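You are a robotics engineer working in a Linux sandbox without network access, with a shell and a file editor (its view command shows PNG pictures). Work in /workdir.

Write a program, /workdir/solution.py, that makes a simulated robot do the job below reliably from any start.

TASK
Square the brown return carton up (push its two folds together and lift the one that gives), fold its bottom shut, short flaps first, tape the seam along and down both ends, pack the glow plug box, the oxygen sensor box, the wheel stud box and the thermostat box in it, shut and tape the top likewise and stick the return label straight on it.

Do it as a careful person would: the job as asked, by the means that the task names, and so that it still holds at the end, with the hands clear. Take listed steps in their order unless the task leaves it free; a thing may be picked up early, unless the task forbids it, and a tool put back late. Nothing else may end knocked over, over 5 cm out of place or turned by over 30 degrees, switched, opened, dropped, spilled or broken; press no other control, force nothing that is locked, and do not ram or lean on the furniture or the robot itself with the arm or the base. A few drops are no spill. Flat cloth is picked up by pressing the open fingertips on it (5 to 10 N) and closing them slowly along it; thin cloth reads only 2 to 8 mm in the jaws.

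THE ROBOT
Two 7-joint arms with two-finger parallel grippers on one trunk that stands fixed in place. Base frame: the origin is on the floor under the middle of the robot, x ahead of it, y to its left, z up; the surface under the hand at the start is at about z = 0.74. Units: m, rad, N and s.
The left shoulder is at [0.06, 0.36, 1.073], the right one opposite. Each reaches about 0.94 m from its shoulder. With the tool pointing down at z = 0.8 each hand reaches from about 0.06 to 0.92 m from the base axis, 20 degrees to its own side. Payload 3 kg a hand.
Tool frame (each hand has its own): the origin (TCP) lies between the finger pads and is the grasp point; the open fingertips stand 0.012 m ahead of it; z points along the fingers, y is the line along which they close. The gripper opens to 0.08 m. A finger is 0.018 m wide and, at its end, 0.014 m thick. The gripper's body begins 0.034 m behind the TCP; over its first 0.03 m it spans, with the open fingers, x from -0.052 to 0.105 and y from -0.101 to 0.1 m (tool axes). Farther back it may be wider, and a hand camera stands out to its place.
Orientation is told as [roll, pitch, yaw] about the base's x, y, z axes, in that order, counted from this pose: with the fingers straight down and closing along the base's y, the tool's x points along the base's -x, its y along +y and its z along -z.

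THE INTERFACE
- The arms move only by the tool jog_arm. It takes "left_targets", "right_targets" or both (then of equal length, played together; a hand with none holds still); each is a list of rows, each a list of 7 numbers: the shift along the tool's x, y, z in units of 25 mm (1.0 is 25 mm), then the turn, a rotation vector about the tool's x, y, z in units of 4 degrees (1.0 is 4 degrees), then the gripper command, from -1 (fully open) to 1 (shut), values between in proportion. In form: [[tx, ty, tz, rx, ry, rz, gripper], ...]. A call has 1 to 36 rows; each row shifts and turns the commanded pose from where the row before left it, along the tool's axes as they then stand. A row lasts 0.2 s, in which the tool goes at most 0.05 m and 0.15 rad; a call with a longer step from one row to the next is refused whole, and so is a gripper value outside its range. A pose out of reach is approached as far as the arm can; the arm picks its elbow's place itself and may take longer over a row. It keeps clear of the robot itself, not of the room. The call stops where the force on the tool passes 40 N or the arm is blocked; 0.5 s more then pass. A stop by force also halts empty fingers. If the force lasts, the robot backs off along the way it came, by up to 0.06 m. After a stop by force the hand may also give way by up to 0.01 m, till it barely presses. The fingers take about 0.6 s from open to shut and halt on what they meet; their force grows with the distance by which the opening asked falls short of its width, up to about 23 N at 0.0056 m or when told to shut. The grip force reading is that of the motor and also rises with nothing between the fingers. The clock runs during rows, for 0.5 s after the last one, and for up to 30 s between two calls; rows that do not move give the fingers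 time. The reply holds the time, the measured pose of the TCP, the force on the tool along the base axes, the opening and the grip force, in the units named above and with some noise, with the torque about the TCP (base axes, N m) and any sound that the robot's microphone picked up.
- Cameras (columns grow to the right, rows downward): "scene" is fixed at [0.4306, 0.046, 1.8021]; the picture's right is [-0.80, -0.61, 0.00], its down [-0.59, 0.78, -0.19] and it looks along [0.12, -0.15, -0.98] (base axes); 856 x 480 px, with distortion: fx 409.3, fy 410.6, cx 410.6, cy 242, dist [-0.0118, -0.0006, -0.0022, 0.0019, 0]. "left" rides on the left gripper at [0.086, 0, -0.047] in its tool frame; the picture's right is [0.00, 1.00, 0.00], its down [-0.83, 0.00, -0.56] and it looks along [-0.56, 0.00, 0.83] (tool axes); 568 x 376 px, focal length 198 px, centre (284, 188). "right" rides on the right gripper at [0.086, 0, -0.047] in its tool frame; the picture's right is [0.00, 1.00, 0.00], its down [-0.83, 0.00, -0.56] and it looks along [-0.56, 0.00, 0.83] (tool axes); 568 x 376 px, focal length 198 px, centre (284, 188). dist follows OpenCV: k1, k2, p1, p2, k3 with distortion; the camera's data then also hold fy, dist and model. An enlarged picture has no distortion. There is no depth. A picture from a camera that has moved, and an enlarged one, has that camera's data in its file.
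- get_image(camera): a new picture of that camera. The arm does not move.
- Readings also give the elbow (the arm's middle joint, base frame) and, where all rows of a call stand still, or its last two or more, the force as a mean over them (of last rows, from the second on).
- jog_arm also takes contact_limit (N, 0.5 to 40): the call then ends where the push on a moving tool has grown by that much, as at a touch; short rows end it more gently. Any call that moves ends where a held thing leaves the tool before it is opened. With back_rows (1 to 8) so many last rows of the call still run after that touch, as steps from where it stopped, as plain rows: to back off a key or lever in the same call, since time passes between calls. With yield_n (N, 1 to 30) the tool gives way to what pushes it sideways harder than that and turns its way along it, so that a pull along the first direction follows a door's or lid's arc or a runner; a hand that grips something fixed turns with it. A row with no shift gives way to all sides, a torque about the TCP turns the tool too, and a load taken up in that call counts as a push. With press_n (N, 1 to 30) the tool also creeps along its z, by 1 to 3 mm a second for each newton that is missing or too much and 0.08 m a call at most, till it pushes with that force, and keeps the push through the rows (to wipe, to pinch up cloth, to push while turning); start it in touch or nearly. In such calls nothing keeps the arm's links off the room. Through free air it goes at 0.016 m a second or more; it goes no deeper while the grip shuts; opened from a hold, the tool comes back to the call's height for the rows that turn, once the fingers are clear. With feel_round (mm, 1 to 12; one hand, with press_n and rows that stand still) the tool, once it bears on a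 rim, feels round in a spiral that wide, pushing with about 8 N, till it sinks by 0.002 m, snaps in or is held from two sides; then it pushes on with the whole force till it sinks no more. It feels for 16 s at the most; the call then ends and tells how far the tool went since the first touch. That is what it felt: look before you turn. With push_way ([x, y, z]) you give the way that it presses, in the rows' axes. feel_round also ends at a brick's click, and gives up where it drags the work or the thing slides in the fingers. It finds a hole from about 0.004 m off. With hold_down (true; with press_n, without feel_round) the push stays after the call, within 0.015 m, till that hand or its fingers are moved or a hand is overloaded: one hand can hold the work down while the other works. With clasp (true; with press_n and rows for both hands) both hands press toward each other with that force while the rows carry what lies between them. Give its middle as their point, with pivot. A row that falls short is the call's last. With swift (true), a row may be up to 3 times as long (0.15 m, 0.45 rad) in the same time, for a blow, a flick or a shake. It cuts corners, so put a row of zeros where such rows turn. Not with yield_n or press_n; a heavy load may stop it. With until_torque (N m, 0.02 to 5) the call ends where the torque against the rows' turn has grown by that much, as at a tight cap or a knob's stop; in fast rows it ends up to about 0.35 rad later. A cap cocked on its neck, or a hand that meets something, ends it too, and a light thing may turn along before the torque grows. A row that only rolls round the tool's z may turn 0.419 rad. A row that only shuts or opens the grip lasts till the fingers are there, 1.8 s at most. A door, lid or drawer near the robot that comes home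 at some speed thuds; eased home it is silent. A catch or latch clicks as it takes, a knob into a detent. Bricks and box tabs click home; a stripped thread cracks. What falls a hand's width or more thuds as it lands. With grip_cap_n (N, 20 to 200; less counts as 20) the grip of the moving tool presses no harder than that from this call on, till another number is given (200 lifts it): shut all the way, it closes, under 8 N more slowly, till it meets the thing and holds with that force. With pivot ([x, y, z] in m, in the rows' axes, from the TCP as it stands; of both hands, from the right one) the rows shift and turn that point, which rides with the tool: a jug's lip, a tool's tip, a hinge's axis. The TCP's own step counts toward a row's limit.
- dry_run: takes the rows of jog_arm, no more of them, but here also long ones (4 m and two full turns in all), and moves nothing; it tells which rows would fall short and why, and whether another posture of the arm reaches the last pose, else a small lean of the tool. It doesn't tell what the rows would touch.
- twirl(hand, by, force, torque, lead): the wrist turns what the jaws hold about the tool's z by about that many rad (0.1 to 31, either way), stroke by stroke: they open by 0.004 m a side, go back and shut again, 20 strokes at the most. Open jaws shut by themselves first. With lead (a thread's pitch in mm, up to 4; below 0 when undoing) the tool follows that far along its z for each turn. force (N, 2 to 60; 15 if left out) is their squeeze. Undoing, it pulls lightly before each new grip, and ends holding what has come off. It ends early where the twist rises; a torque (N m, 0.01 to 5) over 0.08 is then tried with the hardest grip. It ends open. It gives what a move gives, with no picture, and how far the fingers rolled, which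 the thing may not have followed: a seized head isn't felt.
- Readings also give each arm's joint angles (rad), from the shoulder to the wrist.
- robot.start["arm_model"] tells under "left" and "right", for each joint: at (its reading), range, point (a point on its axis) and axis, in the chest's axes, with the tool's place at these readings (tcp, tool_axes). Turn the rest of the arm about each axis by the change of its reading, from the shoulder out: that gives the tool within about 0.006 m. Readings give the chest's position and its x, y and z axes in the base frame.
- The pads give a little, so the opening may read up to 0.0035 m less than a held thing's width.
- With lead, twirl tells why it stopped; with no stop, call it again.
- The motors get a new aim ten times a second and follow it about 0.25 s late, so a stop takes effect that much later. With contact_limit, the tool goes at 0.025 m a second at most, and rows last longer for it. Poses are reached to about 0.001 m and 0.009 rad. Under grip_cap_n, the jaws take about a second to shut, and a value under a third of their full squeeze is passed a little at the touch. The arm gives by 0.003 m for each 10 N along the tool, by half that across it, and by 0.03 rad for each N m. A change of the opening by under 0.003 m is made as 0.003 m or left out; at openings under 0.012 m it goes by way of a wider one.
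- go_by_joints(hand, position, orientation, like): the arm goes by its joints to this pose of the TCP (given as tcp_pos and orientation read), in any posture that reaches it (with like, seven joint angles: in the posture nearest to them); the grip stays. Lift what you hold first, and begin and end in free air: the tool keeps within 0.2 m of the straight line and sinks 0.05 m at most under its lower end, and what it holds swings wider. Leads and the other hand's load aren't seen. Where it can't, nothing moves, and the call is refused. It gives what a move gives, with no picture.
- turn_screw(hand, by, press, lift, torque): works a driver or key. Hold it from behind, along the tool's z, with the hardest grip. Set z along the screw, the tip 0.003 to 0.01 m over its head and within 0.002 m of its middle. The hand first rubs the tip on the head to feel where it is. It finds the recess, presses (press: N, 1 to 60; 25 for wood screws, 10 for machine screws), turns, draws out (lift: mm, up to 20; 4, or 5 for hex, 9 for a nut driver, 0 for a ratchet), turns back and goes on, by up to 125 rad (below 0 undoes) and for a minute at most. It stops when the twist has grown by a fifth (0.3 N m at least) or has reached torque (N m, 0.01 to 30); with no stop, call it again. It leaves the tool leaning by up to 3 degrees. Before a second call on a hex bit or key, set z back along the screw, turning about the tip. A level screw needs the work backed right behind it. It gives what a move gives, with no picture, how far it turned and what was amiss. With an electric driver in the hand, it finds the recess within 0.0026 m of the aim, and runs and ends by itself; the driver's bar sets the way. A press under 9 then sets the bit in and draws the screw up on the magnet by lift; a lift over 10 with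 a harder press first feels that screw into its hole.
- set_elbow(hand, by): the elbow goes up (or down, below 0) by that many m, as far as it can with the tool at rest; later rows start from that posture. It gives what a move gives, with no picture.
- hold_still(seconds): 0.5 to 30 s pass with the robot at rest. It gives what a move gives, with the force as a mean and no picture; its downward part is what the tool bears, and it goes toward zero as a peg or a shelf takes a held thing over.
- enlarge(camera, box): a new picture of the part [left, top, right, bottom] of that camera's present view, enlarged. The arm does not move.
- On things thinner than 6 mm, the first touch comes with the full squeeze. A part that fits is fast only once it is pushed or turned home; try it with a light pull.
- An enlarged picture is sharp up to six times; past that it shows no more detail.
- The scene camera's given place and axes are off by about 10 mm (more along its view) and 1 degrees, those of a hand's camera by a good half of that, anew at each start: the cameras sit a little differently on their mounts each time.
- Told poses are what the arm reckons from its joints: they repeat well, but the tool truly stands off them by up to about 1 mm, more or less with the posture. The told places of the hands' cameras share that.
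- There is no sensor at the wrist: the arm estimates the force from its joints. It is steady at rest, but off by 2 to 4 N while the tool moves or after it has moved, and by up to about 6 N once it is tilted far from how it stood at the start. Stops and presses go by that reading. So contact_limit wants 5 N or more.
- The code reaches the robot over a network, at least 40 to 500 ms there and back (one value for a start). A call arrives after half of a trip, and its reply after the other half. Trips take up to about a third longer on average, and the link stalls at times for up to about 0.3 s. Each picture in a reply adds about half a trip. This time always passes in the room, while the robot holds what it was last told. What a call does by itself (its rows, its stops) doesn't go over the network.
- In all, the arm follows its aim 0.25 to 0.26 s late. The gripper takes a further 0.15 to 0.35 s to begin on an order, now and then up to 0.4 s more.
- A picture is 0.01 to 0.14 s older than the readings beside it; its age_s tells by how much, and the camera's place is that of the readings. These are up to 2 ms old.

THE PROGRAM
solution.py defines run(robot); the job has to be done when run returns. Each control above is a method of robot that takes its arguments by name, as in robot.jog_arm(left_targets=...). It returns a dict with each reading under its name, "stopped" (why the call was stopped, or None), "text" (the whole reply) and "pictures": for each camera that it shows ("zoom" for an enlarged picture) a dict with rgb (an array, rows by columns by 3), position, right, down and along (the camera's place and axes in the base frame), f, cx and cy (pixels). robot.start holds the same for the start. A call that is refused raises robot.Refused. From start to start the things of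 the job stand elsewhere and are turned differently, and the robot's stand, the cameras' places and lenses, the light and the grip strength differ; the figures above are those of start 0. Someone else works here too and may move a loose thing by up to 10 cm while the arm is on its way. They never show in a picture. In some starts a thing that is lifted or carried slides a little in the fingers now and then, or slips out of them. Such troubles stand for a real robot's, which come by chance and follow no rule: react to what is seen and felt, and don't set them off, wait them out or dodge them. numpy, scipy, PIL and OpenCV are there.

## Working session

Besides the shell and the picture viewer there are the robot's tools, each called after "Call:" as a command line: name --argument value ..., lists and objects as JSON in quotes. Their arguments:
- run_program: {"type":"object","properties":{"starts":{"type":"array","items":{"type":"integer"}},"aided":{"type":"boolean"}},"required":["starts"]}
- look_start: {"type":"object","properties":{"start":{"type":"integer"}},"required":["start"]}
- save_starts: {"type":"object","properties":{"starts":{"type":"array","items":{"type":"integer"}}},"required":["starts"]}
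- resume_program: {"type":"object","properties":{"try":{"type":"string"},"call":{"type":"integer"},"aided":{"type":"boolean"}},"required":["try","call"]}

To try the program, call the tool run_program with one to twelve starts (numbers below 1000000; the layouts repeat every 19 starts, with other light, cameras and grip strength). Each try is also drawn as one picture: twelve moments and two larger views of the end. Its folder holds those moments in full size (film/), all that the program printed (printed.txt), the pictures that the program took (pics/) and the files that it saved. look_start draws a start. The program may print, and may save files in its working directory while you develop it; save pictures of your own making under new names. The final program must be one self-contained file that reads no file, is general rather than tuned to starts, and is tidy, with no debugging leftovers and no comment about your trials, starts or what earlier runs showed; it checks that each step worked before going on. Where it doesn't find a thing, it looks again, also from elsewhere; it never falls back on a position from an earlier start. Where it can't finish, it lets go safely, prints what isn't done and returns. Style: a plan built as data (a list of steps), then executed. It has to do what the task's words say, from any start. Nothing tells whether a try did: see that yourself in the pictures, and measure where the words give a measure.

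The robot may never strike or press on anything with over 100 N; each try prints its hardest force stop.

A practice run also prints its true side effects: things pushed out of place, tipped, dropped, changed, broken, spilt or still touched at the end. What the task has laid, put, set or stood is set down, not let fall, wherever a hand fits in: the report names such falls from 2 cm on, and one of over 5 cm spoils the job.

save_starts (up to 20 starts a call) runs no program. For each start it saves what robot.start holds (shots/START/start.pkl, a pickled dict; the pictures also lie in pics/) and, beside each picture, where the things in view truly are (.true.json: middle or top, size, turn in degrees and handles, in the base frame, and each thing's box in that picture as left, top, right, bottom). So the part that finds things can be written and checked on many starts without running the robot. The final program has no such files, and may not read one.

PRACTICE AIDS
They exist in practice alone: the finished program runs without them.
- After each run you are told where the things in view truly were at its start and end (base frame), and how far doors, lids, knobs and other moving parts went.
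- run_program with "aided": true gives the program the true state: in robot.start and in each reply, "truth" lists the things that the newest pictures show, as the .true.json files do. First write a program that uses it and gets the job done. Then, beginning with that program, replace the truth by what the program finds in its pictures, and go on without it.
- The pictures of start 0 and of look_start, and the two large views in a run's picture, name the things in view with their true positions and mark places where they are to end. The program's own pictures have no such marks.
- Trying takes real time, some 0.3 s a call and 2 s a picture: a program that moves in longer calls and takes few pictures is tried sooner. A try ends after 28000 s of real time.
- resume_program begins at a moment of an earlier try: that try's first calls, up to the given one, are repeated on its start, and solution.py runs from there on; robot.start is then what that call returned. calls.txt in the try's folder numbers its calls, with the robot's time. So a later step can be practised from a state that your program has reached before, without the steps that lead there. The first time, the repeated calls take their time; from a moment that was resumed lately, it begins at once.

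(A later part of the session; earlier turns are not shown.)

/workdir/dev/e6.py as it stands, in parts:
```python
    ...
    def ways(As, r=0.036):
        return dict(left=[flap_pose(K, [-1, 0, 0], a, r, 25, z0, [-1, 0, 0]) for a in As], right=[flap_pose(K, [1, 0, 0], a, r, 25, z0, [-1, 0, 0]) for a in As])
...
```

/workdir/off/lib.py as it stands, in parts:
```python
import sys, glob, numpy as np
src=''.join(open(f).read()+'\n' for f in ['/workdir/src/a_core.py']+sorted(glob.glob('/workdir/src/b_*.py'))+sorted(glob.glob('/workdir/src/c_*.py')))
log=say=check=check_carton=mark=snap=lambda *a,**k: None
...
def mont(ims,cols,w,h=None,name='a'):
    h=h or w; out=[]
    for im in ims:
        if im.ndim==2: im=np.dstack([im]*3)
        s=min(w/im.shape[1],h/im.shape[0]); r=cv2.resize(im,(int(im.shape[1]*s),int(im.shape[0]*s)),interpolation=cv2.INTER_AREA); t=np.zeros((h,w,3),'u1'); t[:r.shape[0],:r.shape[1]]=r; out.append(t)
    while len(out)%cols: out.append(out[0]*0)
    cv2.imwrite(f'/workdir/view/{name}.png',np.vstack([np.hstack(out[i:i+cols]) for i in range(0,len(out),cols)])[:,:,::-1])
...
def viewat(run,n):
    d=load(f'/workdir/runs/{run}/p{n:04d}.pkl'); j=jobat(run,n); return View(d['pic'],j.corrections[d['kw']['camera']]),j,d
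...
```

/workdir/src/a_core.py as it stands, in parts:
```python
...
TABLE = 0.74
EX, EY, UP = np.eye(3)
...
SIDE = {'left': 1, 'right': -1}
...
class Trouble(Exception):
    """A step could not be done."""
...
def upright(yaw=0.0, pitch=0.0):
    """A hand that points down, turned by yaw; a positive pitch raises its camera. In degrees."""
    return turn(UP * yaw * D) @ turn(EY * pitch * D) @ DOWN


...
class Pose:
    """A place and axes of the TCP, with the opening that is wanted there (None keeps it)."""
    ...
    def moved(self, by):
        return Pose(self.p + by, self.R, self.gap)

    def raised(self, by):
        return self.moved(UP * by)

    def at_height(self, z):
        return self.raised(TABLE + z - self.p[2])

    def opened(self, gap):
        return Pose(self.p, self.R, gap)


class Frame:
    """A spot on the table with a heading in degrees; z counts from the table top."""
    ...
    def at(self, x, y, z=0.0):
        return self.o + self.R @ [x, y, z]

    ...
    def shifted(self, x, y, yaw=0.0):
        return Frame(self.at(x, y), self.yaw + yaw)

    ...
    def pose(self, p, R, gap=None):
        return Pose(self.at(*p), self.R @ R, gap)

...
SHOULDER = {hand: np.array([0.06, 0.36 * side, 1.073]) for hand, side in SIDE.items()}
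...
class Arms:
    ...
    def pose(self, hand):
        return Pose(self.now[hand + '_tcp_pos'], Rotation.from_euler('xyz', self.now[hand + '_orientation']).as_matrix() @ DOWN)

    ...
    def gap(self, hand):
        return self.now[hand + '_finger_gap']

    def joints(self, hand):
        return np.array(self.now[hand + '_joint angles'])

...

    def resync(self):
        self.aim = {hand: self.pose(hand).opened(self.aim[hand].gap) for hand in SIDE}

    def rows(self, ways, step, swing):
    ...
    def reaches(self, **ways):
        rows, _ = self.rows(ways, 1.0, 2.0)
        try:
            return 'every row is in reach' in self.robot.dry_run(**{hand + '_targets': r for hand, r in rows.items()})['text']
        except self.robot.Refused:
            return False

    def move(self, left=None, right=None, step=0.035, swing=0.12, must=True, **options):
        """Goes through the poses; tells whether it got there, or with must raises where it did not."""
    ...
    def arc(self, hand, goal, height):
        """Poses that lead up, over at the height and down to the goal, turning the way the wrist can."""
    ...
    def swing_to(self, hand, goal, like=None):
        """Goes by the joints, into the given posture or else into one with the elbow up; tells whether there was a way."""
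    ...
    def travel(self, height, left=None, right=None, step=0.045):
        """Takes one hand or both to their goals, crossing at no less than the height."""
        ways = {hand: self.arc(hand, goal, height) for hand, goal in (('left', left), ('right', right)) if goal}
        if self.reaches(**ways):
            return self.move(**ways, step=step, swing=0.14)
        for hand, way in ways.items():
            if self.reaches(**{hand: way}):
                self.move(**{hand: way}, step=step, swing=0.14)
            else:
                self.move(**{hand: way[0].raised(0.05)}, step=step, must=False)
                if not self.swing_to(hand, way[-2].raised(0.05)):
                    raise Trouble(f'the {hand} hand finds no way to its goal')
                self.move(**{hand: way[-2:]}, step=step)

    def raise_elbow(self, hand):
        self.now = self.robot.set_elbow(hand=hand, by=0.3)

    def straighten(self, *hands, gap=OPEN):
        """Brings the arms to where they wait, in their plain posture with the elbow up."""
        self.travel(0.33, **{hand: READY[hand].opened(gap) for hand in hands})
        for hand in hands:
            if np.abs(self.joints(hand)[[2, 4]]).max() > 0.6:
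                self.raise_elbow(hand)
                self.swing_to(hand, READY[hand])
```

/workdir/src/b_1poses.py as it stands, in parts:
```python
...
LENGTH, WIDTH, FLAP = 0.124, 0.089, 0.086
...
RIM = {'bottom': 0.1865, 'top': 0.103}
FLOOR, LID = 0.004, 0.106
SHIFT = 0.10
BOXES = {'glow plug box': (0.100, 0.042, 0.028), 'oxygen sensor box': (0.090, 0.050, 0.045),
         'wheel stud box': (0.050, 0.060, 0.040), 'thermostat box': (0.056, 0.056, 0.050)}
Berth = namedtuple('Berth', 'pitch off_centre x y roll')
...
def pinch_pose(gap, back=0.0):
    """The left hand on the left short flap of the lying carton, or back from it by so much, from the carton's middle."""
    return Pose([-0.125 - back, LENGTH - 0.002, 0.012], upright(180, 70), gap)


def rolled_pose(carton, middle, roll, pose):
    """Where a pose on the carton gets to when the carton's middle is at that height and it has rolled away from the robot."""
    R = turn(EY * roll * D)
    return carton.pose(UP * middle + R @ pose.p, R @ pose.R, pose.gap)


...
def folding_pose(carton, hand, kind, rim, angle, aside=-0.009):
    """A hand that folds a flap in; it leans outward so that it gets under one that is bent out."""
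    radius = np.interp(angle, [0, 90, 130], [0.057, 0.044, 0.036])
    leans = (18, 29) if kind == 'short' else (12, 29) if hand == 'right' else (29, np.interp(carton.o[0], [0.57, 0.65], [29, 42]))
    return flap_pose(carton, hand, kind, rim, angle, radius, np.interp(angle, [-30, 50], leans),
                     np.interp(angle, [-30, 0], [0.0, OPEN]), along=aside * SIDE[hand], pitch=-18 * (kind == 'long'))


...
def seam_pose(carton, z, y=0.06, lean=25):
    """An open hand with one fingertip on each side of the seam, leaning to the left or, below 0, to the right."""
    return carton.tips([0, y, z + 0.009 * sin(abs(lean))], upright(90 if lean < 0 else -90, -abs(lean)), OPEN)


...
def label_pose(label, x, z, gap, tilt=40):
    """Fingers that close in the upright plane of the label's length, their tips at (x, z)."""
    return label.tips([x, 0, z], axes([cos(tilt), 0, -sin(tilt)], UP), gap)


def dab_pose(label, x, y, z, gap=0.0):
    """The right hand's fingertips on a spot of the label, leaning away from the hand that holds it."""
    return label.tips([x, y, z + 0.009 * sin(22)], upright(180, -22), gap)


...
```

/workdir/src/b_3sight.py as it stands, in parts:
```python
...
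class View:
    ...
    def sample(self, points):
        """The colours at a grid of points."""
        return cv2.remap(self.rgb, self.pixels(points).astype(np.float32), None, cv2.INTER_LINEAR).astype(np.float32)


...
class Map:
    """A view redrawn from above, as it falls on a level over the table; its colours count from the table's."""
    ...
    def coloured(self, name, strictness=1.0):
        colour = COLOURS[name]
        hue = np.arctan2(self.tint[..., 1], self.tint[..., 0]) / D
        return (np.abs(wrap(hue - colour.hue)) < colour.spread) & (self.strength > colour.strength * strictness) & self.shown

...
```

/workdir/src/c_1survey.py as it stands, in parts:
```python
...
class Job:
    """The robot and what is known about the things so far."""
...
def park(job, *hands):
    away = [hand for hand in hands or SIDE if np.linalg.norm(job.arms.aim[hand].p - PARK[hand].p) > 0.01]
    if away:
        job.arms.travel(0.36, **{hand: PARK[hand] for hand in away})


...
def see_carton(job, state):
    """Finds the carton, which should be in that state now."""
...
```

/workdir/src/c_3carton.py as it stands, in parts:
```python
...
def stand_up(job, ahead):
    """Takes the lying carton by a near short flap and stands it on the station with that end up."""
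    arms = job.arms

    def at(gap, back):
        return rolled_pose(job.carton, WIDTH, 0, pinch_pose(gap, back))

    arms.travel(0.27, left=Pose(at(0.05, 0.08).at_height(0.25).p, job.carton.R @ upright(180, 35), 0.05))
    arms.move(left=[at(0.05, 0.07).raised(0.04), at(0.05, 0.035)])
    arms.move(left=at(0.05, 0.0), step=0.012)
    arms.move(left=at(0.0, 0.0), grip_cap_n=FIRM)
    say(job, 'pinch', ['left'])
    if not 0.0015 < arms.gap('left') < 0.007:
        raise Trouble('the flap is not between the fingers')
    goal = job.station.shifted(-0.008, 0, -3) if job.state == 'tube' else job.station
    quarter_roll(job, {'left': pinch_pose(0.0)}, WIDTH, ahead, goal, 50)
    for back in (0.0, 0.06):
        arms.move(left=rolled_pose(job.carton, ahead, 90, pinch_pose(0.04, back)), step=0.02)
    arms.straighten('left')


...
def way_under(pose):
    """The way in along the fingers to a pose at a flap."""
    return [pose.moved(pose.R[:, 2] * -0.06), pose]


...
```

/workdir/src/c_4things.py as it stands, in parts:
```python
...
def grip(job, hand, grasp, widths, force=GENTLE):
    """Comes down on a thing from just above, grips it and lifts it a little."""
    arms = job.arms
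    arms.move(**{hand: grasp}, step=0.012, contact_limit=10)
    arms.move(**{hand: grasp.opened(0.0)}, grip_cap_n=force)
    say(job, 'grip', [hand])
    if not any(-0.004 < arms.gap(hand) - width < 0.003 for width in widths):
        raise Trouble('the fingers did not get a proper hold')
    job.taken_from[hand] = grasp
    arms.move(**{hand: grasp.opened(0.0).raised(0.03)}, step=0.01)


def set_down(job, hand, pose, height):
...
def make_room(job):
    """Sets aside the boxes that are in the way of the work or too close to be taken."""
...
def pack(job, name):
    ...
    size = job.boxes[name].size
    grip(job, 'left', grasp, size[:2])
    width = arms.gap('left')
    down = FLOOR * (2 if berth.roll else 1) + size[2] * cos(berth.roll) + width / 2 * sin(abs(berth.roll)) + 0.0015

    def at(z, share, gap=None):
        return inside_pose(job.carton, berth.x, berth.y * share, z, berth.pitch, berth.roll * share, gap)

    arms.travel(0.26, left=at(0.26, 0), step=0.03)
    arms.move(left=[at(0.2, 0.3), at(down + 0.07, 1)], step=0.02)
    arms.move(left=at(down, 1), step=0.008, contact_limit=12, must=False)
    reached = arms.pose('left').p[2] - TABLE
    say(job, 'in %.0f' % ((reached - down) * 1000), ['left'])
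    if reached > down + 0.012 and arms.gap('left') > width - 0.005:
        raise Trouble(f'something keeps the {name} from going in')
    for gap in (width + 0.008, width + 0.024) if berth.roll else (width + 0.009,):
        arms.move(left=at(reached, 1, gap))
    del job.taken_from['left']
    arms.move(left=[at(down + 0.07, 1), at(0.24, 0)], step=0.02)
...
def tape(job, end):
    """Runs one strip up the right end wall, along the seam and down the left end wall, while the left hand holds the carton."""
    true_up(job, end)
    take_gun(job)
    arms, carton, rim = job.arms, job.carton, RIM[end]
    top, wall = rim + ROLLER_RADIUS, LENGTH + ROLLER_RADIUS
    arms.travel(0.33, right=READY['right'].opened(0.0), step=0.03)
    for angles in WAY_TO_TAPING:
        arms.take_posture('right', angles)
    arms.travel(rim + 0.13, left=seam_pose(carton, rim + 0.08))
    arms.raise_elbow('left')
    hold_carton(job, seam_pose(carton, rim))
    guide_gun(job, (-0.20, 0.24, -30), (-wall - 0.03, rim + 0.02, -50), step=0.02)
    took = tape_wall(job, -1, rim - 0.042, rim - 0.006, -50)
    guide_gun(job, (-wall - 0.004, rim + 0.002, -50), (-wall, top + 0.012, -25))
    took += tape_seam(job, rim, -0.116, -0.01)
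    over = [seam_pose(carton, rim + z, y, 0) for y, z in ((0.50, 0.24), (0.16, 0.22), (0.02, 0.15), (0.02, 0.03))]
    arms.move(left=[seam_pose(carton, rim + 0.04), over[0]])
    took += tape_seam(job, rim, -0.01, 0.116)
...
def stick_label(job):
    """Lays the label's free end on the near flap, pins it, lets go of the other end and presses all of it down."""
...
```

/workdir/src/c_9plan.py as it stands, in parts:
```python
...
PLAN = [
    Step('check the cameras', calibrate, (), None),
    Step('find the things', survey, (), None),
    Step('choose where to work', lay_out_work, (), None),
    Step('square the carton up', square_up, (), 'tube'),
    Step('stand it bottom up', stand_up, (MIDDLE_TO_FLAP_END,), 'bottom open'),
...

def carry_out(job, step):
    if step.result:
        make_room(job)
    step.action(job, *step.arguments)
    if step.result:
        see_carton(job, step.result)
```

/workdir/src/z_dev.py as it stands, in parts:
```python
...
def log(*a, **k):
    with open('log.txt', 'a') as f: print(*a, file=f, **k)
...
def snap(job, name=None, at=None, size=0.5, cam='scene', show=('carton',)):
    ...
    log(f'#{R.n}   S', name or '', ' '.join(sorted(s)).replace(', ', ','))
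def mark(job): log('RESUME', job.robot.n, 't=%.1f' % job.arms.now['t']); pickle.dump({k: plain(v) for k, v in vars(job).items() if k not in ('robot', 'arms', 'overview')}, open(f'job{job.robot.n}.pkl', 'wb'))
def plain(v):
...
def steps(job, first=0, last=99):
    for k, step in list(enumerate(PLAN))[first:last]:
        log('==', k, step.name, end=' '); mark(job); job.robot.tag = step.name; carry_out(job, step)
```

Call:
resume_program --try "076_start38" --call 446 --aided true

```text
start 38: the program ran to its end; ended at 871 s after 36 calls; force stops 3, the hardest at 50 N; side effects: pr carton left top is still touched; pr carton front top is still touched; pr gun is still touched; picture: runs/077_start38/film.png
truly, at the start (base frame, m): brown return carton middle [0.6, -0.165, 0.742], turned -90.0 degrees; glow plug box middle [0.655, 0.221, 0.754], turned 79.0 degrees; brown return carton inside top [0.555, -0.165, 0.828], turned -90.0 degrees; oxygen sensor box middle [0.597, 0.029, 0.762], turned 47.0 degrees; wheel stud box middle [0.492, 0.152, 0.76], turned 50.0 degrees; thermostat box middle [0.486, 0.035, 0.765], turned 131.0 degrees; return label middle [0.705, 0.095, 0.815], turned -90.0 degrees; brown return carton back bottom flap middle [0.506, -0.335, 0.752], turned to 0.0 degrees (shut 90.0, open 0.0); brown return carton back wall middle [0.6, -0.335, 0.752], turned to 178.0 degrees (shut 90.0, open 0.0); brown return carton front bottom flap middle [0.506, -0.165, 0.742], turned to 0.0 degrees (shut 90.0, open 0.0); brown return carton back top flap middle [0.694, -0.335, 0.752], turned to 0.0 degrees (shut 90.0, open 0.0); brown return carton left bottom flap middle [0.51, -0.13, 0.749], turned to 0.0 degrees (shut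 90.0, open 0.0); brown return carton left wall middle [0.6, -0.13, 0.749], turned to 2.0 degrees (shut 90.0, open 0.0); brown return carton front top flap middle [0.694, -0.165, 0.742], turned to 0.0 degrees (shut 90.0, open 0.0); brown return carton left top flap middle [0.69, -0.13, 0.749], turned to 0.0 degrees (shut 90.0, open 0.0); label feeder middle [0.731, 0.095, 0.777], turned -90.0 degrees
truly, at the end (base frame, m): brown return carton middle [0.589, -0.215, 0.792], turned -85.0 degrees; glow plug box middle [0.494, -0.159, 0.761], turned -176.0 degrees; brown return carton inside top [0.502, -0.223, 0.748], turned -85.0 degrees; oxygen sensor box middle [0.502, -0.309, 0.77], turned 9.0 degrees; wheel stud box middle [0.476, -0.229, 0.763], turned -84.0 degrees; thermostat box middle [0.542, -0.221, 0.768], turned 5.0 degrees; return label middle [0.705, 0.095, 0.815], turned -90.0 degrees; brown return carton left top flap middle [0.497, -0.148, 0.834], turned to 96.3 degrees (shut 90.0, open 0.0); red tape gun middle [0.629, -0.485, 1.057], turned 98.0 degrees; brown return carton front top flap middle [0.628, -0.212, 0.824], turned to -115.5 degrees (shut 90.0, open 0.0); brown return carton left wall middle [0.491, -0.105, 0.792], turned to 87.7 degrees (shut 90.0, open 0.0); brown return carton front bottom flap middle [0.546, -0.219, 0.742], turned to 90.0 degrees (shut 90.0, open 0.0); brown return carton left bottom flap middle [0.497, -0.148, 0.745], turned to 89.7 degrees (shut 90.0, open 0.0); brown return carton right top flap middle [0.509, -0.312, 0.863], turned to 57.2 degrees (shut 90.0, open 0.0); brown return carton back bottom flap middle [0.46, -0.234, 0.742], turned to 90.0 degrees (shut 90.0, open 0.0); brown return carton back wall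 middle [0.417, -0.238, 0.792], turned to 92.3 degrees (shut 90.0, open 0.0)
truly, parts that move: brown return carton back bottom flap turns from 90 (shut) to 0 (open) degrees: 0 at the start, 0 to 90.3 on the way, 90 at the end; brown return carton back wall turns from 90 (shut) to 0 (open) degrees: 178 at the start, 46.9 to 178 on the way, 92.3 at the end; brown return carton front bottom flap turns from 90 (shut) to 0 (open) degrees: 0 at the start, 0 to 90.3 on the way, 90 at the end; brown return carton back top flap turns from 90 (shut) to 0 (open) degrees: 0 at the start, -95.8 to 1.2 on the way, -54 at the end; brown return carton left bottom flap turns from 90 (shut) to 0 (open) degrees: 0 at the start, -1 to 149.5 on the way, 89.7 at the end; brown return carton left wall turns from 90 (shut) to 0 (open) degrees: 2 at the start, 2 to 133.1 on the way, 87.7 at the end; brown return carton front top flap turns from 90 (shut) to 0 (open) degrees: 0 at the start, -115.5 to 1 on the way, -115.5 at the end; brown return carton left top flap turns from 90 (shut) to 0 (open) degrees: 0 at the start, -84.1 to 104.5 on the way, 96.3 at the end
```

```bash
cd /workdir && dev/LL 40
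```

```text
##### 077_start38
== 17 tape the top @ 2 t=816.0
#13 t=833 grip | r e=[-1,1,-1] F=[-1,1,6] g=22.1/28
t
<run_path>.Trouble: there is nothing firm under the fingers

#36   S fail bbf=90 carton=[23,13,52]/-85/90 fbf=90 ftf=-115 glow=[-65,79,21]/-176/0 lbf=90 ltf=96 lw=88 oxygen=[-74,-71,30]/9/0 red=[32,-260,317]/98/91 rtf=57 thermostat=[-24,12,28]/5/0 wheel=[-91,12,23]/-84/0
END 36 t=870
```

```bash
cd /workdir; grep -B2 -A1 -h "left the tool\|thud" runs/0*/log.txt | sed 's/ @@.*//' | cut -c1-210 | head -60; grep -l "left the tool" runs/0*/log.txt runs/0*/printed.txt | tr '\n' ' '
```

```text
#6 lift r e=[1.1,-0.3,0.4] a=0.5 F=[0.5,2.2,-0.4] gap=0.0218
#7  r e=[1.1,0.1,-207.8] a=0.4 F=[-1.3,2.7,-1.5] gap=0.0
   ! stopped in row 3 (right hand): the held thing left the tool; the commanded pose is now the measured one
#8 use r e=[-0.1,0.1,-0.6] a=0.2 F=[-1.1,4.4,-2.4] gap=0.0
--
wheel stud box room 0.009000000000000077
glow plug box room 0.031751216370173654
#16   !jog_arm stopped in row 5 (left hand): the held thing left the tool; the commanded pose is now the measured one
 0.14))
--
  File "solution.py", line 185, in move
    raise Trouble('a move was cut short: ' + why)
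<run_path>.Trouble: a move was cut short: stopped in row 5 (left hand): the held thing left the tool; the commanded pose is now the measured one

--
wheel stud box room 0.009000000000000077
#5 t=10 grip | l e=[-1,0,-1] F=[1,-1,0] g=49.3
#7   !jog_arm stopped in row 4 (left hand): the held thing left the tool; the commanded pose is now the measured one
retry a move was cut short: stopped in row 4 (left hand): the held thing left the tool; the commanded pose is now the measured one
#9   S  glow=[579,56,754]/-21/0 oxygen=[533,187,762]/28/0 thermostat=[667,234,765]/-20/0 wheel=[680,-41,760]/98/0
--
#19 t=368 grip | l e=[0,1,1] F=[1,-1,-1] g=41.5
#20 t=369 lifted | l e=[-1,1,0] F=[1,-1,-2] g=41.5
#22   !jog_arm stopped in row 5 (left hand): the held thing left the tool; the commanded pose is now the measured one
 File "solution.py", line 703, in dev_run
--
  File "solution.py", line 188, in move
    raise Trouble('a move was cut short: ' + why)
<run_path>.Trouble: a move was cut short: stopped in row 5 (left hand): the held thing left the tool; the commanded pose is now the measured one

--
#51   !jog_arm stopped in row 20 (left hand): the force on the tool changed by as much as was asked; the commanded pose now lies on the row's line, as far along as the tool got
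retry a move was cut short: stopped in row 20 (left hand): the force on the tool changed by as much as was asked; the commanded pose now lies on the row's line, as far along as the tool got
#52   !jog_arm heard: thud
#53   S  glow=[22,43,21]/-161/0 oxygen=[5,-14,28]/22/5 thermostat=[239,341,25]/-18/0 wheel=[164,438,20]/-90/0
--
#75 t=476 grip | l e=[1,0,0] F=[0,0,0] g=49.3
#76 t=478 lifted | l e=[0,0,0] F=[1,0,-4] g=49.3
#78   !jog_arm heard: thud | stopped in row 5 (left hand): the held thing left the tool; the commanded pose is now the measured one
retry a move was cut short: stopped in row 5 (left hand): the held thing left the tool; the commanded pose is now the measured one
#80   S  glow=[26,59,21]/-169/0 oxygen=[9,-91,30]/27/0 thermostat=[240,340,25]/-18/0 wheel=[136,453,20]/-108/0
--
#58 t=436 grip | l e=[-1,0,1] F=[-1,1,-1] g=59.2
#59 t=437 lifted | l e=[-1,0,0] F=[0,0,-4] g=59.2
#61   !jog_arm heard: thud | stopped in row 7 (left hand): the held thing left the tool; the commanded pose is now the measured one
retry a move was cut short: stopped in row 7 (left hand): the held thing left the tool; the commanded pose is now the measured one
#63   S  glow=[9,76,21]/-170/0 oxygen=[-3,-73,30]/15/0
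--
#67 t=449 grip | l e=[0,0,0] F=[0,-1,0] g=49.3
#68 t=450 lifted | l e=[0,0,-1] F=[-1,1,-4] g=49.3
#70   !jog_arm heard: thud | stopped in row 16 (left hand): the held thing left the tool; the commanded pose is now the measured one
retry a move was cut short: stopped in row 16 (left hand): the held thing left the tool; the commanded pose is now the measured one
#72   S  glow=[9,76,21]/-170/0 oxygen=[-3,-73,30]/15/0
runs/023_start12/log.txt runs/035_start12/log.txt runs/036_start12/log.txt runs/059_start12/log.txt runs/061_start12/log.txt runs/062_start12/log.txt 
```

```bash
cd /workdir && python3 - <<'EOF'
p='src/c_4things.py'; s=open(p).read()
s=s.replace("""    arms.move(**{hand: grasp}, step=0.012, contact_limit=10)
""","""    arms.move(**{hand: grasp}, step=0.012, contact_limit=10)
    keep(job, hand, 'grasp')
""").replace("    job.taken_from[hand] = grasp\n","    job.taken_from.setdefault(hand, grasp)\n")
s=s.replace("""    arms.travel(0.26, left=at(0.26, 0), step=0.03)
""","""    arms.travel(0.26, left=at(0.26, 0), step=0.03)
    keep(job, 'left', 'held')
""")
s=s.replace("""    arms.travel(rim + 0.13, left=seam_pose(carton, rim + 0.08))
""","""    keep(job, 'right', 'held')
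    arms.travel(rim + 0.13, left=seam_pose(carton, rim + 0.08))
""")
open(p,'w').write(s)
p='src/c_9plan.py'; s=open(p).read()
s=s[:s.index("def carry_out")]+'''def let_go(job):
    """Backs the hands out of the work, puts back what they still hold and parks them."""
    arms = job.arms
    arms.resync()
    for hand in SIDE:
        start = arms.aim[hand]
        if hand in job.taken_from and arms.holds(hand):
            arms.move(**{hand: start.at_height(max(start.p[2] - TABLE, CARRYING[hand]))}, step=0.02, must=False)
            set_down(job, hand, job.taken_from[hand], CARRYING[hand])
        elif start.p[2] < TABLE + 0.32:
            start = start.opened(0.03 if arms.holds(hand) else None)
            back = start.moved(start.R[:, 2] * -0.05)
            arms.move(**{hand: start}, must=False)
            arms.move(**{hand: [back, back.at_height(0.33)]}, step=0.02, must=False)
        arms.straighten(hand)
        park(job, hand)
    job.taken_from.pop('left', None)


def carry_out(job, step, again):
    if again:
        let_go(job)
        if job.carton:
            see_carton(job, job.state)
    if step.result:
        make_room(job)
    step.action(job, *step.arguments)
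    if step.result:
        see_carton(job, step.result)


def attempt(job, step):
    for tries in range(4):
        try:
            carry_out(job, step, tries > 0)
            return True
        except (Trouble, job.robot.Refused) as trouble:
            print(f'{step.name}: {trouble}')
            log('TROUBLE', trouble)
            snap(job, f'trouble{job.robot.n}', (job.carton or Frame((0.6, -0.1), 0)).at(0, 0, 0.1), 0.7, show=('carton', 'box', 'gun'))
    return False


def run(robot):
    job = Job(robot)
    for number, step in enumerate(PLAN):
        if not attempt(job, step):
            print('Not done: ' + '; '.join(step.name for step in PLAN[number:]))
            try:
                let_go(job)
            except (Trouble, robot.Refused) as trouble:
                print(f'The hands are not parked: {trouble}')
            return
    print('The carton is packed, taped and labelled.')
'''
open(p,'w').write(s)
p='src/a_core.py'; s=open(p).read()
s=s.replace("""    def joints(self, hand):""","""    def holds(self, hand):
        return self.gap(hand) > 0.0015 and self.now[hand + '_gripper_force'] > 8

    def joints(self, hand):""")
s=s.replace("""        if self.reaches(**ways):
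            return self.move(**ways, step=step, swing=0.14)
        for hand, way in ways.items():
            if self.reaches(**{hand: way}):
                self.move(**{hand: way}, step=step, swing=0.14)
            else:
                self.move(**{hand: way[0].raised(0.05)}, step=step, must=False)
                if not self.swing_to(hand, way[-2].raised(0.05)):
                    raise Trouble(f'the {hand} hand finds no way to its goal')
                self.move(**{hand: way[-2:]}, step=step)
""","""        if self.reaches(**ways):
            self.move(**ways, step=step, swing=0.14)
        elif left and right:
            self.travel(height, left=left, step=step)
            self.travel(height, right=right, step=step)
        else:
            (hand, way), = ways.items()
            log('   by joints', hand)
            self.move(**{hand: way[0].raised(0.05)}, step=step, must=False)
            if not self.swing_to(hand, way[-2].raised(0.05)):
                raise Trouble(f'the {hand} hand finds no way to its goal')
            self.move(**{hand: way[-2:]}, step=step)
        astray = {hand: way[-1] for hand, way in ways.items() if np.linalg.norm(self.pose(hand).p - way[-1].p) > 0.005}
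        if astray:
            log('   astray', {h: np.round((self.pose(h).p - p.p) * 1000) for h, p in astray.items()})
            self.resync(*astray)
            self.move(**astray, step=0.01)
""")
s=s.replace("""    def resync(self):
        self.aim = {hand: self.pose(hand).opened(self.aim[hand].gap) for hand in SIDE}
""","""    def resync(self, *hands):
        self.aim.update({hand: self.pose(hand).opened(self.aim[hand].gap) for hand in hands or SIDE})
""")
open(p,'w').write(s)
p='src/b_1poses.py'; s=open(p).read()
s=s.replace("SHIFT = 0.10\n","SHIFT = 0.10\nCARRYING = {'left': 0.26, 'right': 0.38}\n"); open(p,'w').write(s)
p='src/z_dev.py'; s=open(p).read()
s=s.replace("job.robot.tag = step.name; carry_out(job, step)","job.robot.tag = step.name\n        if not attempt(job, step): let_go(job); raise Trouble('GAVE UP')")
s=s.replace("def mark(job)","""def keep(job, hand, tag):
    R = job.robot; t = R.tag; R.tag = tag; R.get_image(camera=hand); R.tag = t; p = job.arms.pose(hand)
    for n, t in R.truth.items():
        if n in BOXES or 'gun' in n:
            d = (np.array(t['centre'])-p.p) @ p.R*1000
            if np.linalg.norm(d) < 70:
                if tag == 'grasp': R.rel = d
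                elif np.abs(d-R.rel).max() > 4: log(f'#{R.n}   SLID', n, np.round(d-R.rel), 'tilt', t.get('tilt'))
def mark(job)""")
open(p,'w').write(s)
EOF
cd src && cat > t1.py <<'EOF'
def script(job):
    global LID
    steps(job, 0, 8); LID = 0.1895; job.robot.tag='label'; mark(job); stick_label(job)
EOF
./B t1.py
```

```text
(no output)
```

Call:
run_program --starts '[39,41,44]' --aided true

```text
start 39: the program ran to its end; ended at 293 s after 208 calls; force stops 0; side effects: none; picture: runs/078_start39/film.png
truly, at the start (base frame, m): brown return carton middle [0.7, -0.065, 0.742], turned -90.0 degrees; glow plug box middle [0.552, 0.184, 0.754], turned 175.0 degrees; brown return carton inside top [0.655, -0.065, 0.828], turned -90.0 degrees; oxygen sensor box middle [0.688, 0.144, 0.762], turned -120.0 degrees; wheel stud box middle [0.594, 0.322, 0.76], turned -155.0 degrees; thermostat box middle [0.68, 0.349, 0.765], turned -151.0 degrees; return label middle [0.805, 0.195, 0.815], turned -90.0 degrees; brown return carton back bottom flap middle [0.606, -0.235, 0.752], turned to 0.0 degrees (shut 90.0, open 0.0); brown return carton back wall middle [0.7, -0.235, 0.752], turned to 178.0 degrees (shut 90.0, open 0.0); brown return carton front bottom flap middle [0.606, -0.065, 0.742], turned to 0.0 degrees (shut 90.0, open 0.0); brown return carton left bottom flap middle [0.61, -0.03, 0.749], turned to 0.0 degrees (shut 90.0, open 0.0); brown return carton left wall middle [0.7, -0.03, 0.749], turned to 2.0 degrees (shut 90.0, open 0.0); brown return carton back top flap middle [0.794, -0.235, 0.752], turned to 0.0 degrees (shut 90.0, open 0.0); label feeder middle [0.831, 0.195, 0.777], turned -90.0 degrees; brown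 return carton front top flap middle [0.794, -0.065, 0.742], turned to 0.0 degrees (shut 90.0, open 0.0); brown return carton left top flap middle [0.79, -0.03, 0.749], turned to 0.0 degrees (shut 90.0, open 0.0)
truly, at the end (base frame, m): brown return carton middle [0.541, -0.18, 0.876], turned -81.0 degrees; glow plug box middle [0.552, 0.184, 0.754], turned 175.0 degrees; brown return carton inside top [0.627, -0.167, 0.921], turned -81.0 degrees; oxygen sensor box middle [0.786, 0.339, 0.762], turned -75.0 degrees; wheel stud box middle [0.594, 0.322, 0.76], turned -155.0 degrees; thermostat box middle [0.68, 0.349, 0.765], turned -151.0 degrees; return label middle [0.805, 0.195, 0.815], turned -90.0 degrees; brown return carton front bottom flap middle [0.541, -0.18, 0.97], turned to 0.0 degrees (shut 90.0, open 0.0)
truly, parts that move: brown return carton back bottom flap turns from 90 (shut) to 0 (open) degrees: 0 at the start, 0 to 0 on the way, 0 at the end; brown return carton back wall turns from 90 (shut) to 0 (open) degrees: 178 at the start, 45.2 to 178 on the way, 90.5 at the end; brown return carton front bottom flap turns from 90 (shut) to 0 (open) degrees: 0 at the start, 0 to 0 on the way, 0 at the end; brown return carton left bottom flap turns from 90 (shut) to 0 (open) degrees: 0 at the start, -1.6 to 149.3 on the way, 90.7 at the end; brown return carton left wall turns from 90 (shut) to 0 (open) degrees: 2 at the start, 2 to 134.8 on the way, 89.5 at the end; brown return carton back top flap turns from 90 (shut) to 0 (open) degrees: 0 at the start, 0 to 0.1 on the way, 0.1 at the end; brown return carton front top flap turns from 90 (shut) to 0 (open) degrees: 0 at the start, 0 to 0.7 on the way, 0.7 at the end; brown return carton left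 top flap turns from 90 (shut) to 0 (open) degrees: 0 at the start, 0 to 0 on the way, 0 at the end
fold the long bottom flaps: the right hand finds no way to its goal
fold the long bottom flaps: the right hand finds no way to its goal
fold the long bottom flaps: the right hand finds no way to its goal
fold the long bottom flaps: the right hand finds no way to its goal

start 41: the program ran to its end; ended at 258 s after 188 calls; force stops 0; side effects: none; picture: runs/078_start41/film.png
truly, at the start (base frame, m): brown return carton middle [0.626, -0.242, 0.742], turned -102.0 degrees; glow plug box middle [0.566, 0.254, 0.754], turned -81.0 degrees; brown return carton inside top [0.582, -0.233, 0.828], turned -102.0 degrees; oxygen sensor box middle [0.479, 0.053, 0.762], turned -77.0 degrees; wheel stud box middle [0.653, 0.225, 0.76], turned 23.0 degrees; thermostat box middle [0.46, -0.106, 0.765], turned -2.0 degrees; return label middle [0.638, 0.035, 0.815], turned -74.0 degrees; brown return carton back bottom flap middle [0.498, -0.388, 0.752], turned to 0.0 degrees (shut 90.0, open 0.0); brown return carton back wall middle [0.59, -0.408, 0.752], turned to 178.0 degrees (shut 90.0, open 0.0); brown return carton front bottom flap middle [0.534, -0.222, 0.742], turned to 0.0 degrees (shut 90.0, open 0.0); brown return carton left bottom flap middle [0.545, -0.189, 0.749], turned to 0.0 degrees (shut 90.0, open 0.0); brown return carton back top flap middle [0.681, -0.428, 0.752], turned to 0.0 degrees (shut 90.0, open 0.0); label feeder middle [0.663, 0.042, 0.777], turned -74.0 degrees; brown return carton left wall middle [0.633, -0.208, 0.749], turned to 2.0 degrees (shut 90.0, open 0.0); brown return carton front top flap middle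 [0.717, -0.262, 0.742], turned to 0.0 degrees (shut 90.0, open 0.0); brown return carton left top flap middle [0.721, -0.227, 0.749], turned to 0.0 degrees (shut 90.0, open 0.0)
truly, at the end (base frame, m): brown return carton middle [0.514, -0.316, 0.742], turned -82.0 degrees; glow plug box middle [0.566, 0.254, 0.754], turned -81.0 degrees; oxygen sensor box middle [0.48, 0.239, 0.762], turned -77.0 degrees; wheel stud box middle [0.653, 0.225, 0.76], turned 23.0 degrees; thermostat box middle [0.759, 0.181, 0.765], turned -2.0 degrees; return label middle [0.638, 0.035, 0.815], turned -74.0 degrees; brown return carton back bottom flap middle [0.421, -0.329, 0.915], turned to 0.0 degrees (shut 90.0, open 0.0); brown return carton right bottom flap middle [0.442, -0.449, 0.829], turned to 0.0 degrees (shut 90.0, open 0.0); brown return carton back wall middle [0.514, -0.316, 0.915], turned to 90.0 degrees (shut 90.0, open 0.0); brown return carton right wall middle [0.531, -0.436, 0.829], turned to 90.0 degrees (shut 90.0, open 0.0); brown return carton back top flap middle [0.607, -0.303, 0.915], turned to 0.0 degrees (shut 90.0, open 0.0); brown return carton right top flap middle [0.62, -0.424, 0.829], turned to -0.0 degrees (shut 90.0, open 0.0); brown return carton front bottom flap middle [0.421, -0.329, 0.742], turned to 0.0 degrees (shut 90.0, open 0.0); brown return carton left bottom flap middle [0.408, -0.208, 0.829], turned to 0.0 degrees (shut 90.0, open 0.0)
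truly, parts that move: brown return carton back bottom flap turns from 90 (shut) to 0 (open) degrees: 0 at the start, 0 to 0 on the way, 0 at the end; brown return carton back wall turns from 90 (shut) to 0 (open) degrees: 178 at the start, 45.3 to 178 on the way, 90 at the end; brown return carton front bottom flap turns from 90 (shut) to 0 (open) degrees: 0 at the start, 0 to 0 on the way, 0 at the end; brown return carton left bottom flap turns from 90 (shut) to 0 (open) degrees: 0 at the start, 0 to 0 on the way, 0 at the end; brown return carton back top flap turns from 90 (shut) to 0 (open) degrees: 0 at the start, 0 to 0 on the way, 0 at the end; brown return carton left wall turns from 90 (shut) to 0 (open) degrees: 2 at the start, 2 to 134.7 on the way, 90 at the end; brown return carton front top flap turns from 90 (shut) to 0 (open) degrees: 0 at the start, 0 to 0 on the way, 0 at the end; brown return carton left top flap turns from 90 (shut) to 0 (open) degrees: 0 at the start, 0 to 0 on the way, 0 at the end
stand it bottom up: a move was cut short: left hand out of reach, approached as far as the arm can: row 1 (row 1: the arm would meet the other arm; short by 0.014 m and 0.07 rad)
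stand it bottom up: a move was cut short: left hand out of reach, approached as far as the arm can: row 1 (row 1: the arm would meet the other arm; short by 0.013 m and 0.07 rad)
stand it bottom up: a move was cut short: left hand out of reach, approached as far as the arm can: row 1 (row 1: the arm would meet the other arm; short by 0.015 m and 0.087 rad)
stand it bottom up: a move was cut short: left hand out of reach, approached as far as the arm can: row 1 (row 1: the arm would meet the other arm; short by 0.014 m and 0.07 rad)

start 44: the program ran to its end; ended at 306 s after 173 calls; force stops 0; side effects: none; picture: runs/078_start44/film.png
truly, at the start (base frame, m): brown return carton middle [0.404, -0.193, 0.742], turned -86.0 degrees; glow plug box middle [0.305, 0.076, 0.754], turned 74.0 degrees; brown return carton inside top [0.36, -0.196, 0.828], turned -86.0 degrees; oxygen sensor box middle [0.425, 0.05, 0.762], turned -93.0 degrees; wheel stud box middle [0.359, 0.182, 0.76], turned -179.0 degrees; thermostat box middle [0.408, 0.255, 0.765], turned 1.0 degrees; return label middle [0.555, 0.095, 0.815], turned -90.0 degrees; label feeder middle [0.581, 0.095, 0.777], turned -90.0 degrees; brown return carton back top flap middle [0.508, -0.357, 0.752], turned to 0.0 degrees (shut 90.0, open 0.0); brown return carton back wall middle [0.415, -0.363, 0.752], turned to 178.0 degrees (shut 90.0, open 0.0); brown return carton back bottom flap middle [0.321, -0.368, 0.752], turned to 0.0 degrees (shut 90.0, open 0.0); brown return carton front top flap middle [0.498, -0.187, 0.742], turned to 0.0 degrees (shut 90.0, open 0.0); brown return carton left top flap middle [0.492, -0.152, 0.749], turned to 0.0 degrees (shut 90.0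, open 0.0); brown return carton left wall middle [0.402, -0.158, 0.749], turned to 2.0 degrees (shut 90.0, open 0.0); red tape gun middle [0.464, -0.588, 0.769], turned 5.0 degrees; brown return carton front bottom flap middle [0.311, -0.199, 0.742], turned to 0.0 degrees (shut 90.0, open 0.0)
truly, at the end (base frame, m): brown return carton middle [0.534, -0.273, 0.742], turned -75.0 degrees; glow plug box middle [0.305, 0.076, 0.754], turned 74.0 degrees; oxygen sensor box middle [0.511, 0.241, 0.762], turned -93.0 degrees; wheel stud box middle [0.359, 0.182, 0.76], turned -179.0 degrees; thermostat box middle [0.408, 0.255, 0.765], turned 1.0 degrees; return label middle [0.555, 0.095, 0.815], turned -90.0 degrees; brown return carton back bottom flap middle [0.444, -0.3, 0.915], turned to 0.0 degrees (shut 90.0, open 0.0); brown return carton right bottom flap middle [0.48, -0.415, 0.828], turned to -0.0 degrees (shut 90.0, open 0.0); red tape gun middle [0.464, -0.588, 0.769], turned 5.0 degrees; brown return carton back wall middle [0.535, -0.275, 0.915], turned to 90.7 degrees (shut 90.0, open 0.0); brown return carton right wall middle [0.567, -0.391, 0.829], turned to 89.3 degrees (shut 90.0, open 0.0); brown return carton front bottom flap middle [0.444, -0.298, 0.742], turned to 0.0 degrees (shut 90.0, open 0.0)
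truly, parts that move: brown return carton back top flap turns from 90 (shut) to 0 (open) degrees: 0 at the start, 0 to 0 on the way, 0 at the end; brown return carton back wall turns from 90 (shut) to 0 (open) degrees: 178 at the start, 45.9 to 178 on the way, 90.7 at the end; brown return carton back bottom flap turns from 90 (shut) to 0 (open) degrees: 0 at the start, 0 to 0 on the way, 0 at the end; brown return carton front top flap turns from 90 (shut) to 0 (open) degrees: 0 at the start, 0 to 0 on the way, 0 at the end; brown return carton left top flap turns from 90 (shut) to 0 (open) degrees: 0 at the start, 0 to 0 on the way, 0 at the end; brown return carton left wall turns from 90 (shut) to 0 (open) degrees: 2 at the start, 2 to 134.1 on the way, 89.3 at the end; brown return carton front bottom flap turns from 90 (shut) to 0 (open) degrees: 0 at the start, 0 to 0.1 on the way, 0 at the end; brown return carton left bottom flap turns from 90 (shut) to 0 (open) degrees: 0 at the start, 0 to 0 on the way, 0 at the end
stand it bottom up: a move was cut short: left hand out of reach, approached as far as the arm can: row 1 (row 1: the arm would meet the other arm; short by 0.006 m and 0.035 rad)
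stand it bottom up: a move was cut short: left hand out of reach, approached as far as the arm can: row 1 (row 1: the arm would meet the other arm; short by 0.007 m and 0.035 rad)
stand it bottom up: a move was cut short: left hand out of reach, approached as far as the arm can: row 1 (row 1: the arm would meet the other arm; short by 0.006 m and 0.035 rad)
stand it bottom up: a move was cut short: left hand out of reach, approached as far as the arm can: row 1 (row 1: the arm would meet the other arm; short by 0.006 m and 0.035 rad)
```

```bash
cd /workdir && dev/LL 200 39 | sed -n 7,32p | cut -c1-170; dev/LL 200 41 | grep -E "station|tube:|by j|astray|REF" | head -5;  dev/LL 200 44 | grep -E "station|tube:|by j|astray|REF" | head -5; d=$(ls runs/078_start39/trouble*.png | head -1); echo $d; cd off; python3 -c "
from lib import *
import re
ims=[]
for r,k in (('078_start39','half shut:'),('078_start41','tube:'),('078_start44','tube:')):
    n=int([re.match(r'#(\d+)',l)[1] for l in open(f'/workdir/runs/{r}/log.txt') if k in l][0]); v,j,d=viewat(r,n); ims.append(v.rgb)
    ch=Map(v,j.station.o,0.15,0.36,0.0015); ims.append(np.uint8(v.sample(ch.points))); ims.append(np.uint8(ch.coloured('board')*255))
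mont(ims,3,330)"
```

```text
== 2 choose where to work @ 39 t=21.0
station [ 0.625 -0.162] goal [0.01 0.1 ] 3 lying [ 0.03 -0.  ] 8
== 3 square the carton up @ 39 t=21.0
#47 t=40 grip | l e=[0,0,0] F=[0,-1,3] g=48.8/20
#51 t=47 set down | l e=[1,0,3] F=[0,0,5] g=48.8/20
#65 t=67 press [0.011 0.01 ] | l e=[1,0,6] F=[-4,3,12] g=0.0 | r e=[0,0,6] F=[-4,-1,12] g=0.0
[ 6  0 -7 -2][ 12   1 -10  -1][ 1  0 -2 -2][ 2 -1 -2 -2][ 3  2 -2 -1][ 5  4 -5 -1][12 10 -9  0][11 11 -8  1][ 6  3 -6 -2]#90 t=108 hook0.005 | l e=[2,1,2] F=[0,2,2] g=0.0
#92 t=113 over | r e=[0,0,-1] F=[0,2,2] g=0.0
#98   tube: [ 2. -7.] -5 fit 0.978 skew 5 [] err [44.  4.] 0.2 | lw=90
== 4 stand it bottom up @ 98 t=128.2
#104 t=140 pinch | l e=[2,1,0] F=[-1,-1,1] g=3.2/35
#107 t=151 down | l e=[1,1,1] F=[-1,-1,0] g=3.2/35
#114   bottom open: [ 6. -2.] 1 fit 0.987 skew -6 [-0.  4.  3.  4.] err [ 6. -7.] -0.0 | lw=86
== 5 fold the short bottom flaps @ 114 t=162.4
#119 t=174 short | l e=[2,-1,4] F=[2,-4,6] g=80.0 | r e=[0,2,0] F=[-1,4,2] g=80.0
#125   bottom half shut: [ 6. -3.] 1 fit 0.971 skew -4 [83. 97. -3.  4.] err [5. 2.] -0.4 | lbf=91 lw=90 rbf=89
== 6 fold the long bottom flaps @ 125 t=192.6
#127   !dry_run right hand would fall short: row 5, 6 (row 5: the arm is stretched; short by 0.02 m and 0.052 rad; no clear posture reaches the last pose from here; it do
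#130   !dry_run right hand would fall short: row 5, 6 (row 5: the arm is stretched; short by 0.02 m and 0.052 rad; no clear posture reaches the last pose from here; it do
   by joints right
   REFUSED go_by_joints it found no way there; nothing moved
TROUBLE the right hand finds no way to its goal
#133   S trouble131 carton=[-92,-2,136]/-81/90 lbf=91 lw=90 rbf=89
#144   bottom half shut: [ 6. -3.] 1 fit 0.970 skew -6 [88. 92.  5.  4.] err [4. 2.] -0.4 | lbf=91 lw=90 rbf=89
#146   !dry_run right hand would fall short: row 5, 6 (row 5: the arm is stretched; short by 0.021 m and 0.052 rad; no clear posture reaches the last pose from here; it d
#149   !dry_run right hand would fall short: row 5, 6 (row 5: the arm is stretched; short by 0.021 m and 0.052 rad; no clear posture reaches the last pose from here; it d
station [ 0.565 -0.2  ] goal [-0.07  0.  ] 8 lying [-0.03 -0.04] 18
#117   tube: [ -67. -107.] -0 fit 0.978 skew 4 [] err [43.  6.] -0.1 | lw=90
#136   tube: [ -67. -107.] -0 fit 0.978 skew 4 [] err [43.  7.] -0.1 | lw=90
#153   tube: [ -67. -106.] 0 fit 0.979 skew 3 [] err [44.  7.] 0.1 | lw=90
#170   tube: [ -67. -107.] 0 fit 0.979 skew 4 [] err [43.  7.] 0.1 | lw=90
station [ 0.485 -0.25 ] goal [0.03 0.08] 14 lying [ 0.06 -0.02] 14
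#100   tube: [ 49. -26.] 11 fit 0.983 skew 3 [] err [45. 13.] 0.3 | lw=89
#117   tube: [ 49. -25.] 11 fit 0.983 skew 2 [] err [45. 14.] 0.2 | lw=89
#136   tube: [ 49. -26.] 11 fit 0.983 skew 3 [] err [45. 13.] 0.3 | lw=89
#155   tube: [ 49. -25.] 11 fit 0.983 skew 2 [] err [45. 13.] 0.4 | lw=89
runs/078_start39/trouble131.png
```

View /workdir/view/a.png

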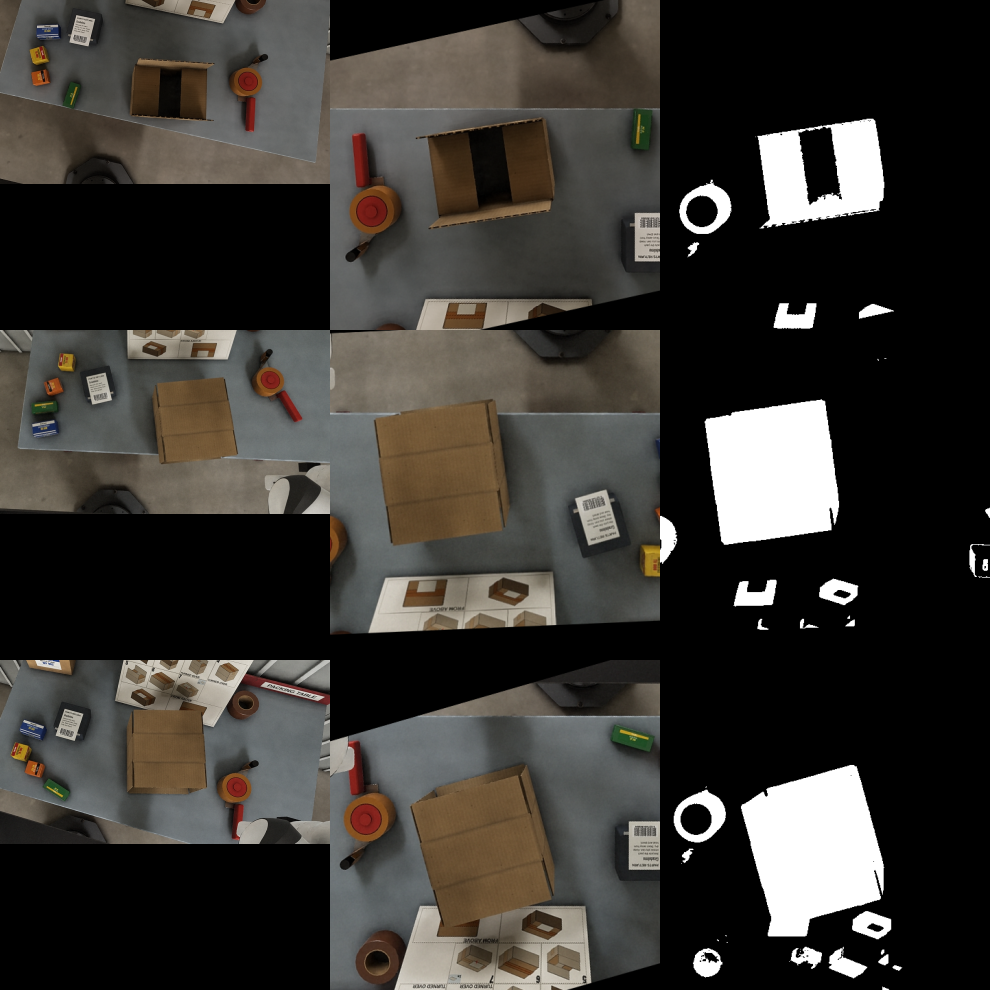

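```bash
cd /workdir && python3 - <<'EOF'
p='src/b_1poses.py'; s=open(p).read()
s=s.replace("""    leans = (18, 29) if kind == 'short' else (12, 29) if hand == 'right' else (29, np.interp(carton.o[0], [0.57, 0.65], [29, 42]))
""","""    stretch = np.interp(carton.o[0], [0.57, 0.65], [0, 13])
    leans = (18, 29) if kind == 'short' else (29, 29 + stretch) if hand == 'left' else (12 if rim == RIM['top'] else 5, 29 - stretch)
""")
open(p,'w').write(s)
p='src/c_3carton.py'; s=open(p).read()
s=s.replace("""    arms.travel(0.27, left=Pose(at(0.05, 0.08).at_height(0.25).p, job.carton.R @ upright(180, 35), 0.05))
    arms.move(left=[at(0.05, 0.07).raised(0.04), at(0.05, 0.035)])
""","""    arms.travel(0.27, left=Pose(at(0.05, 0.06).at_height(0.25).p, job.carton.R @ upright(180, 45), 0.05))
    arms.move(left=[at(0.05, 0.04).raised(0.06), at(0.05, 0.035)])
""")
open(p,'w').write(s)
EOF
cd src && cat > t2.py <<'EOF'
import re
def dry(job, **ways):
    rows,_=job.arms.rows(ways,1.0,2.0)
    try: t=job.robot._r.dry_run(**{h+'_targets':r for h,r in rows.items()})['text']
    except job.robot.Refused as e: return 'REF'
    if 'every row is in reach' in t: return '.'
    m=re.search(r'(\w)\w+ hand would fall short: row (\d+).*?\(row \d+: (.*?); short by ([\d.]+)',t)
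    return f"{m[1]}{m[2]}{m[3].split()[-1][:3]}{float(m[4])*1000:.0f}" if m else t[:60]
def script(job):
    A=job.arms; park(job)
    for yaw in (-10,0,10,18):
      for y in (-0.33,-0.27,-0.21,-0.15):
        out=[]
        for x in (0.46,0.49,0.52,0.55,0.6,0.68):
            c=Frame((x,y),yaw); at=lambda g,b: rolled_pose(c,WIDTH,0,pinch_pose(g,b))
            way=A.arc('left',Pose(at(0.05,0.06).at_height(0.25).p,c.R@upright(180,45),0.05),0.27)+[at(0.05,0.04).raised(0.06),at(0.05,0.035),at(0.05,0)]
            p=at(0.05,0.04); w=p.p-p.R[:,2]*0.207
            out.append('%s(%.0f,%.0f)'%(dry(job,left=way),np.linalg.norm(w[:2]-SHOULDER['right'][:2])*100,w[0]*100))
        log(yaw,y,*out)
    for x,y in ((0.475,-0.25),(0.475,-0.15),(0.56,-0.26),(0.56,-0.14),(0.6,-0.22),(0.62,-0.14),(0.635,-0.18),(0.655,-0.15)):
      for yaw in (3,12):
        c=Frame((x,y),yaw); out=[]
        for end,kind,angs in (('bottom','short',(-25,30,90,150)),('bottom','long',(-25,0,20,50,90)),('top','short',(-58,-30,0,50,108))):
            f=lambda h,a: folding_pose(c,h,kind,RIM[end],a)
            out.append(dry(job,**{h:A.arc(h,way_under(f(h,angs[0]))[0],RIM[end]+0.15)+[f(h,a) for a in angs] for h in SIDE}))
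        for h,a0,asd in (('left',-64,0),('right',-54,0.04)):
            f=lambda a: folding_pose(c,h,'long',RIM['top'],a,asd)
            out.append(dry(job,**{h:A.arc(h,way_under(f(a0))[0],0.25)+[f(a) for a in (a0,-30,0,50,90)]}))
        spot=c.shifted(-0.043,0.018,-90)
        L=A.arc('left',label_pose(spot,-0.004,LID+0.11,0.0),0.25)+[label_pose(spot,-0.035,LID+0.025,0.0)]*2
        out.append(dry(job,left=L)); out.append(dry(job,left=L,right=A.arc('right',dab_pose(spot,0.16,0,LID+0.06),0.25)+[dab_pose(spot,0.1,0,LID+0.06),dab_pose(spot,0.042,0,LID)]))
        log(x,y,yaw,*out)
EOF
./B t2.py
```

```text
(no output)
```

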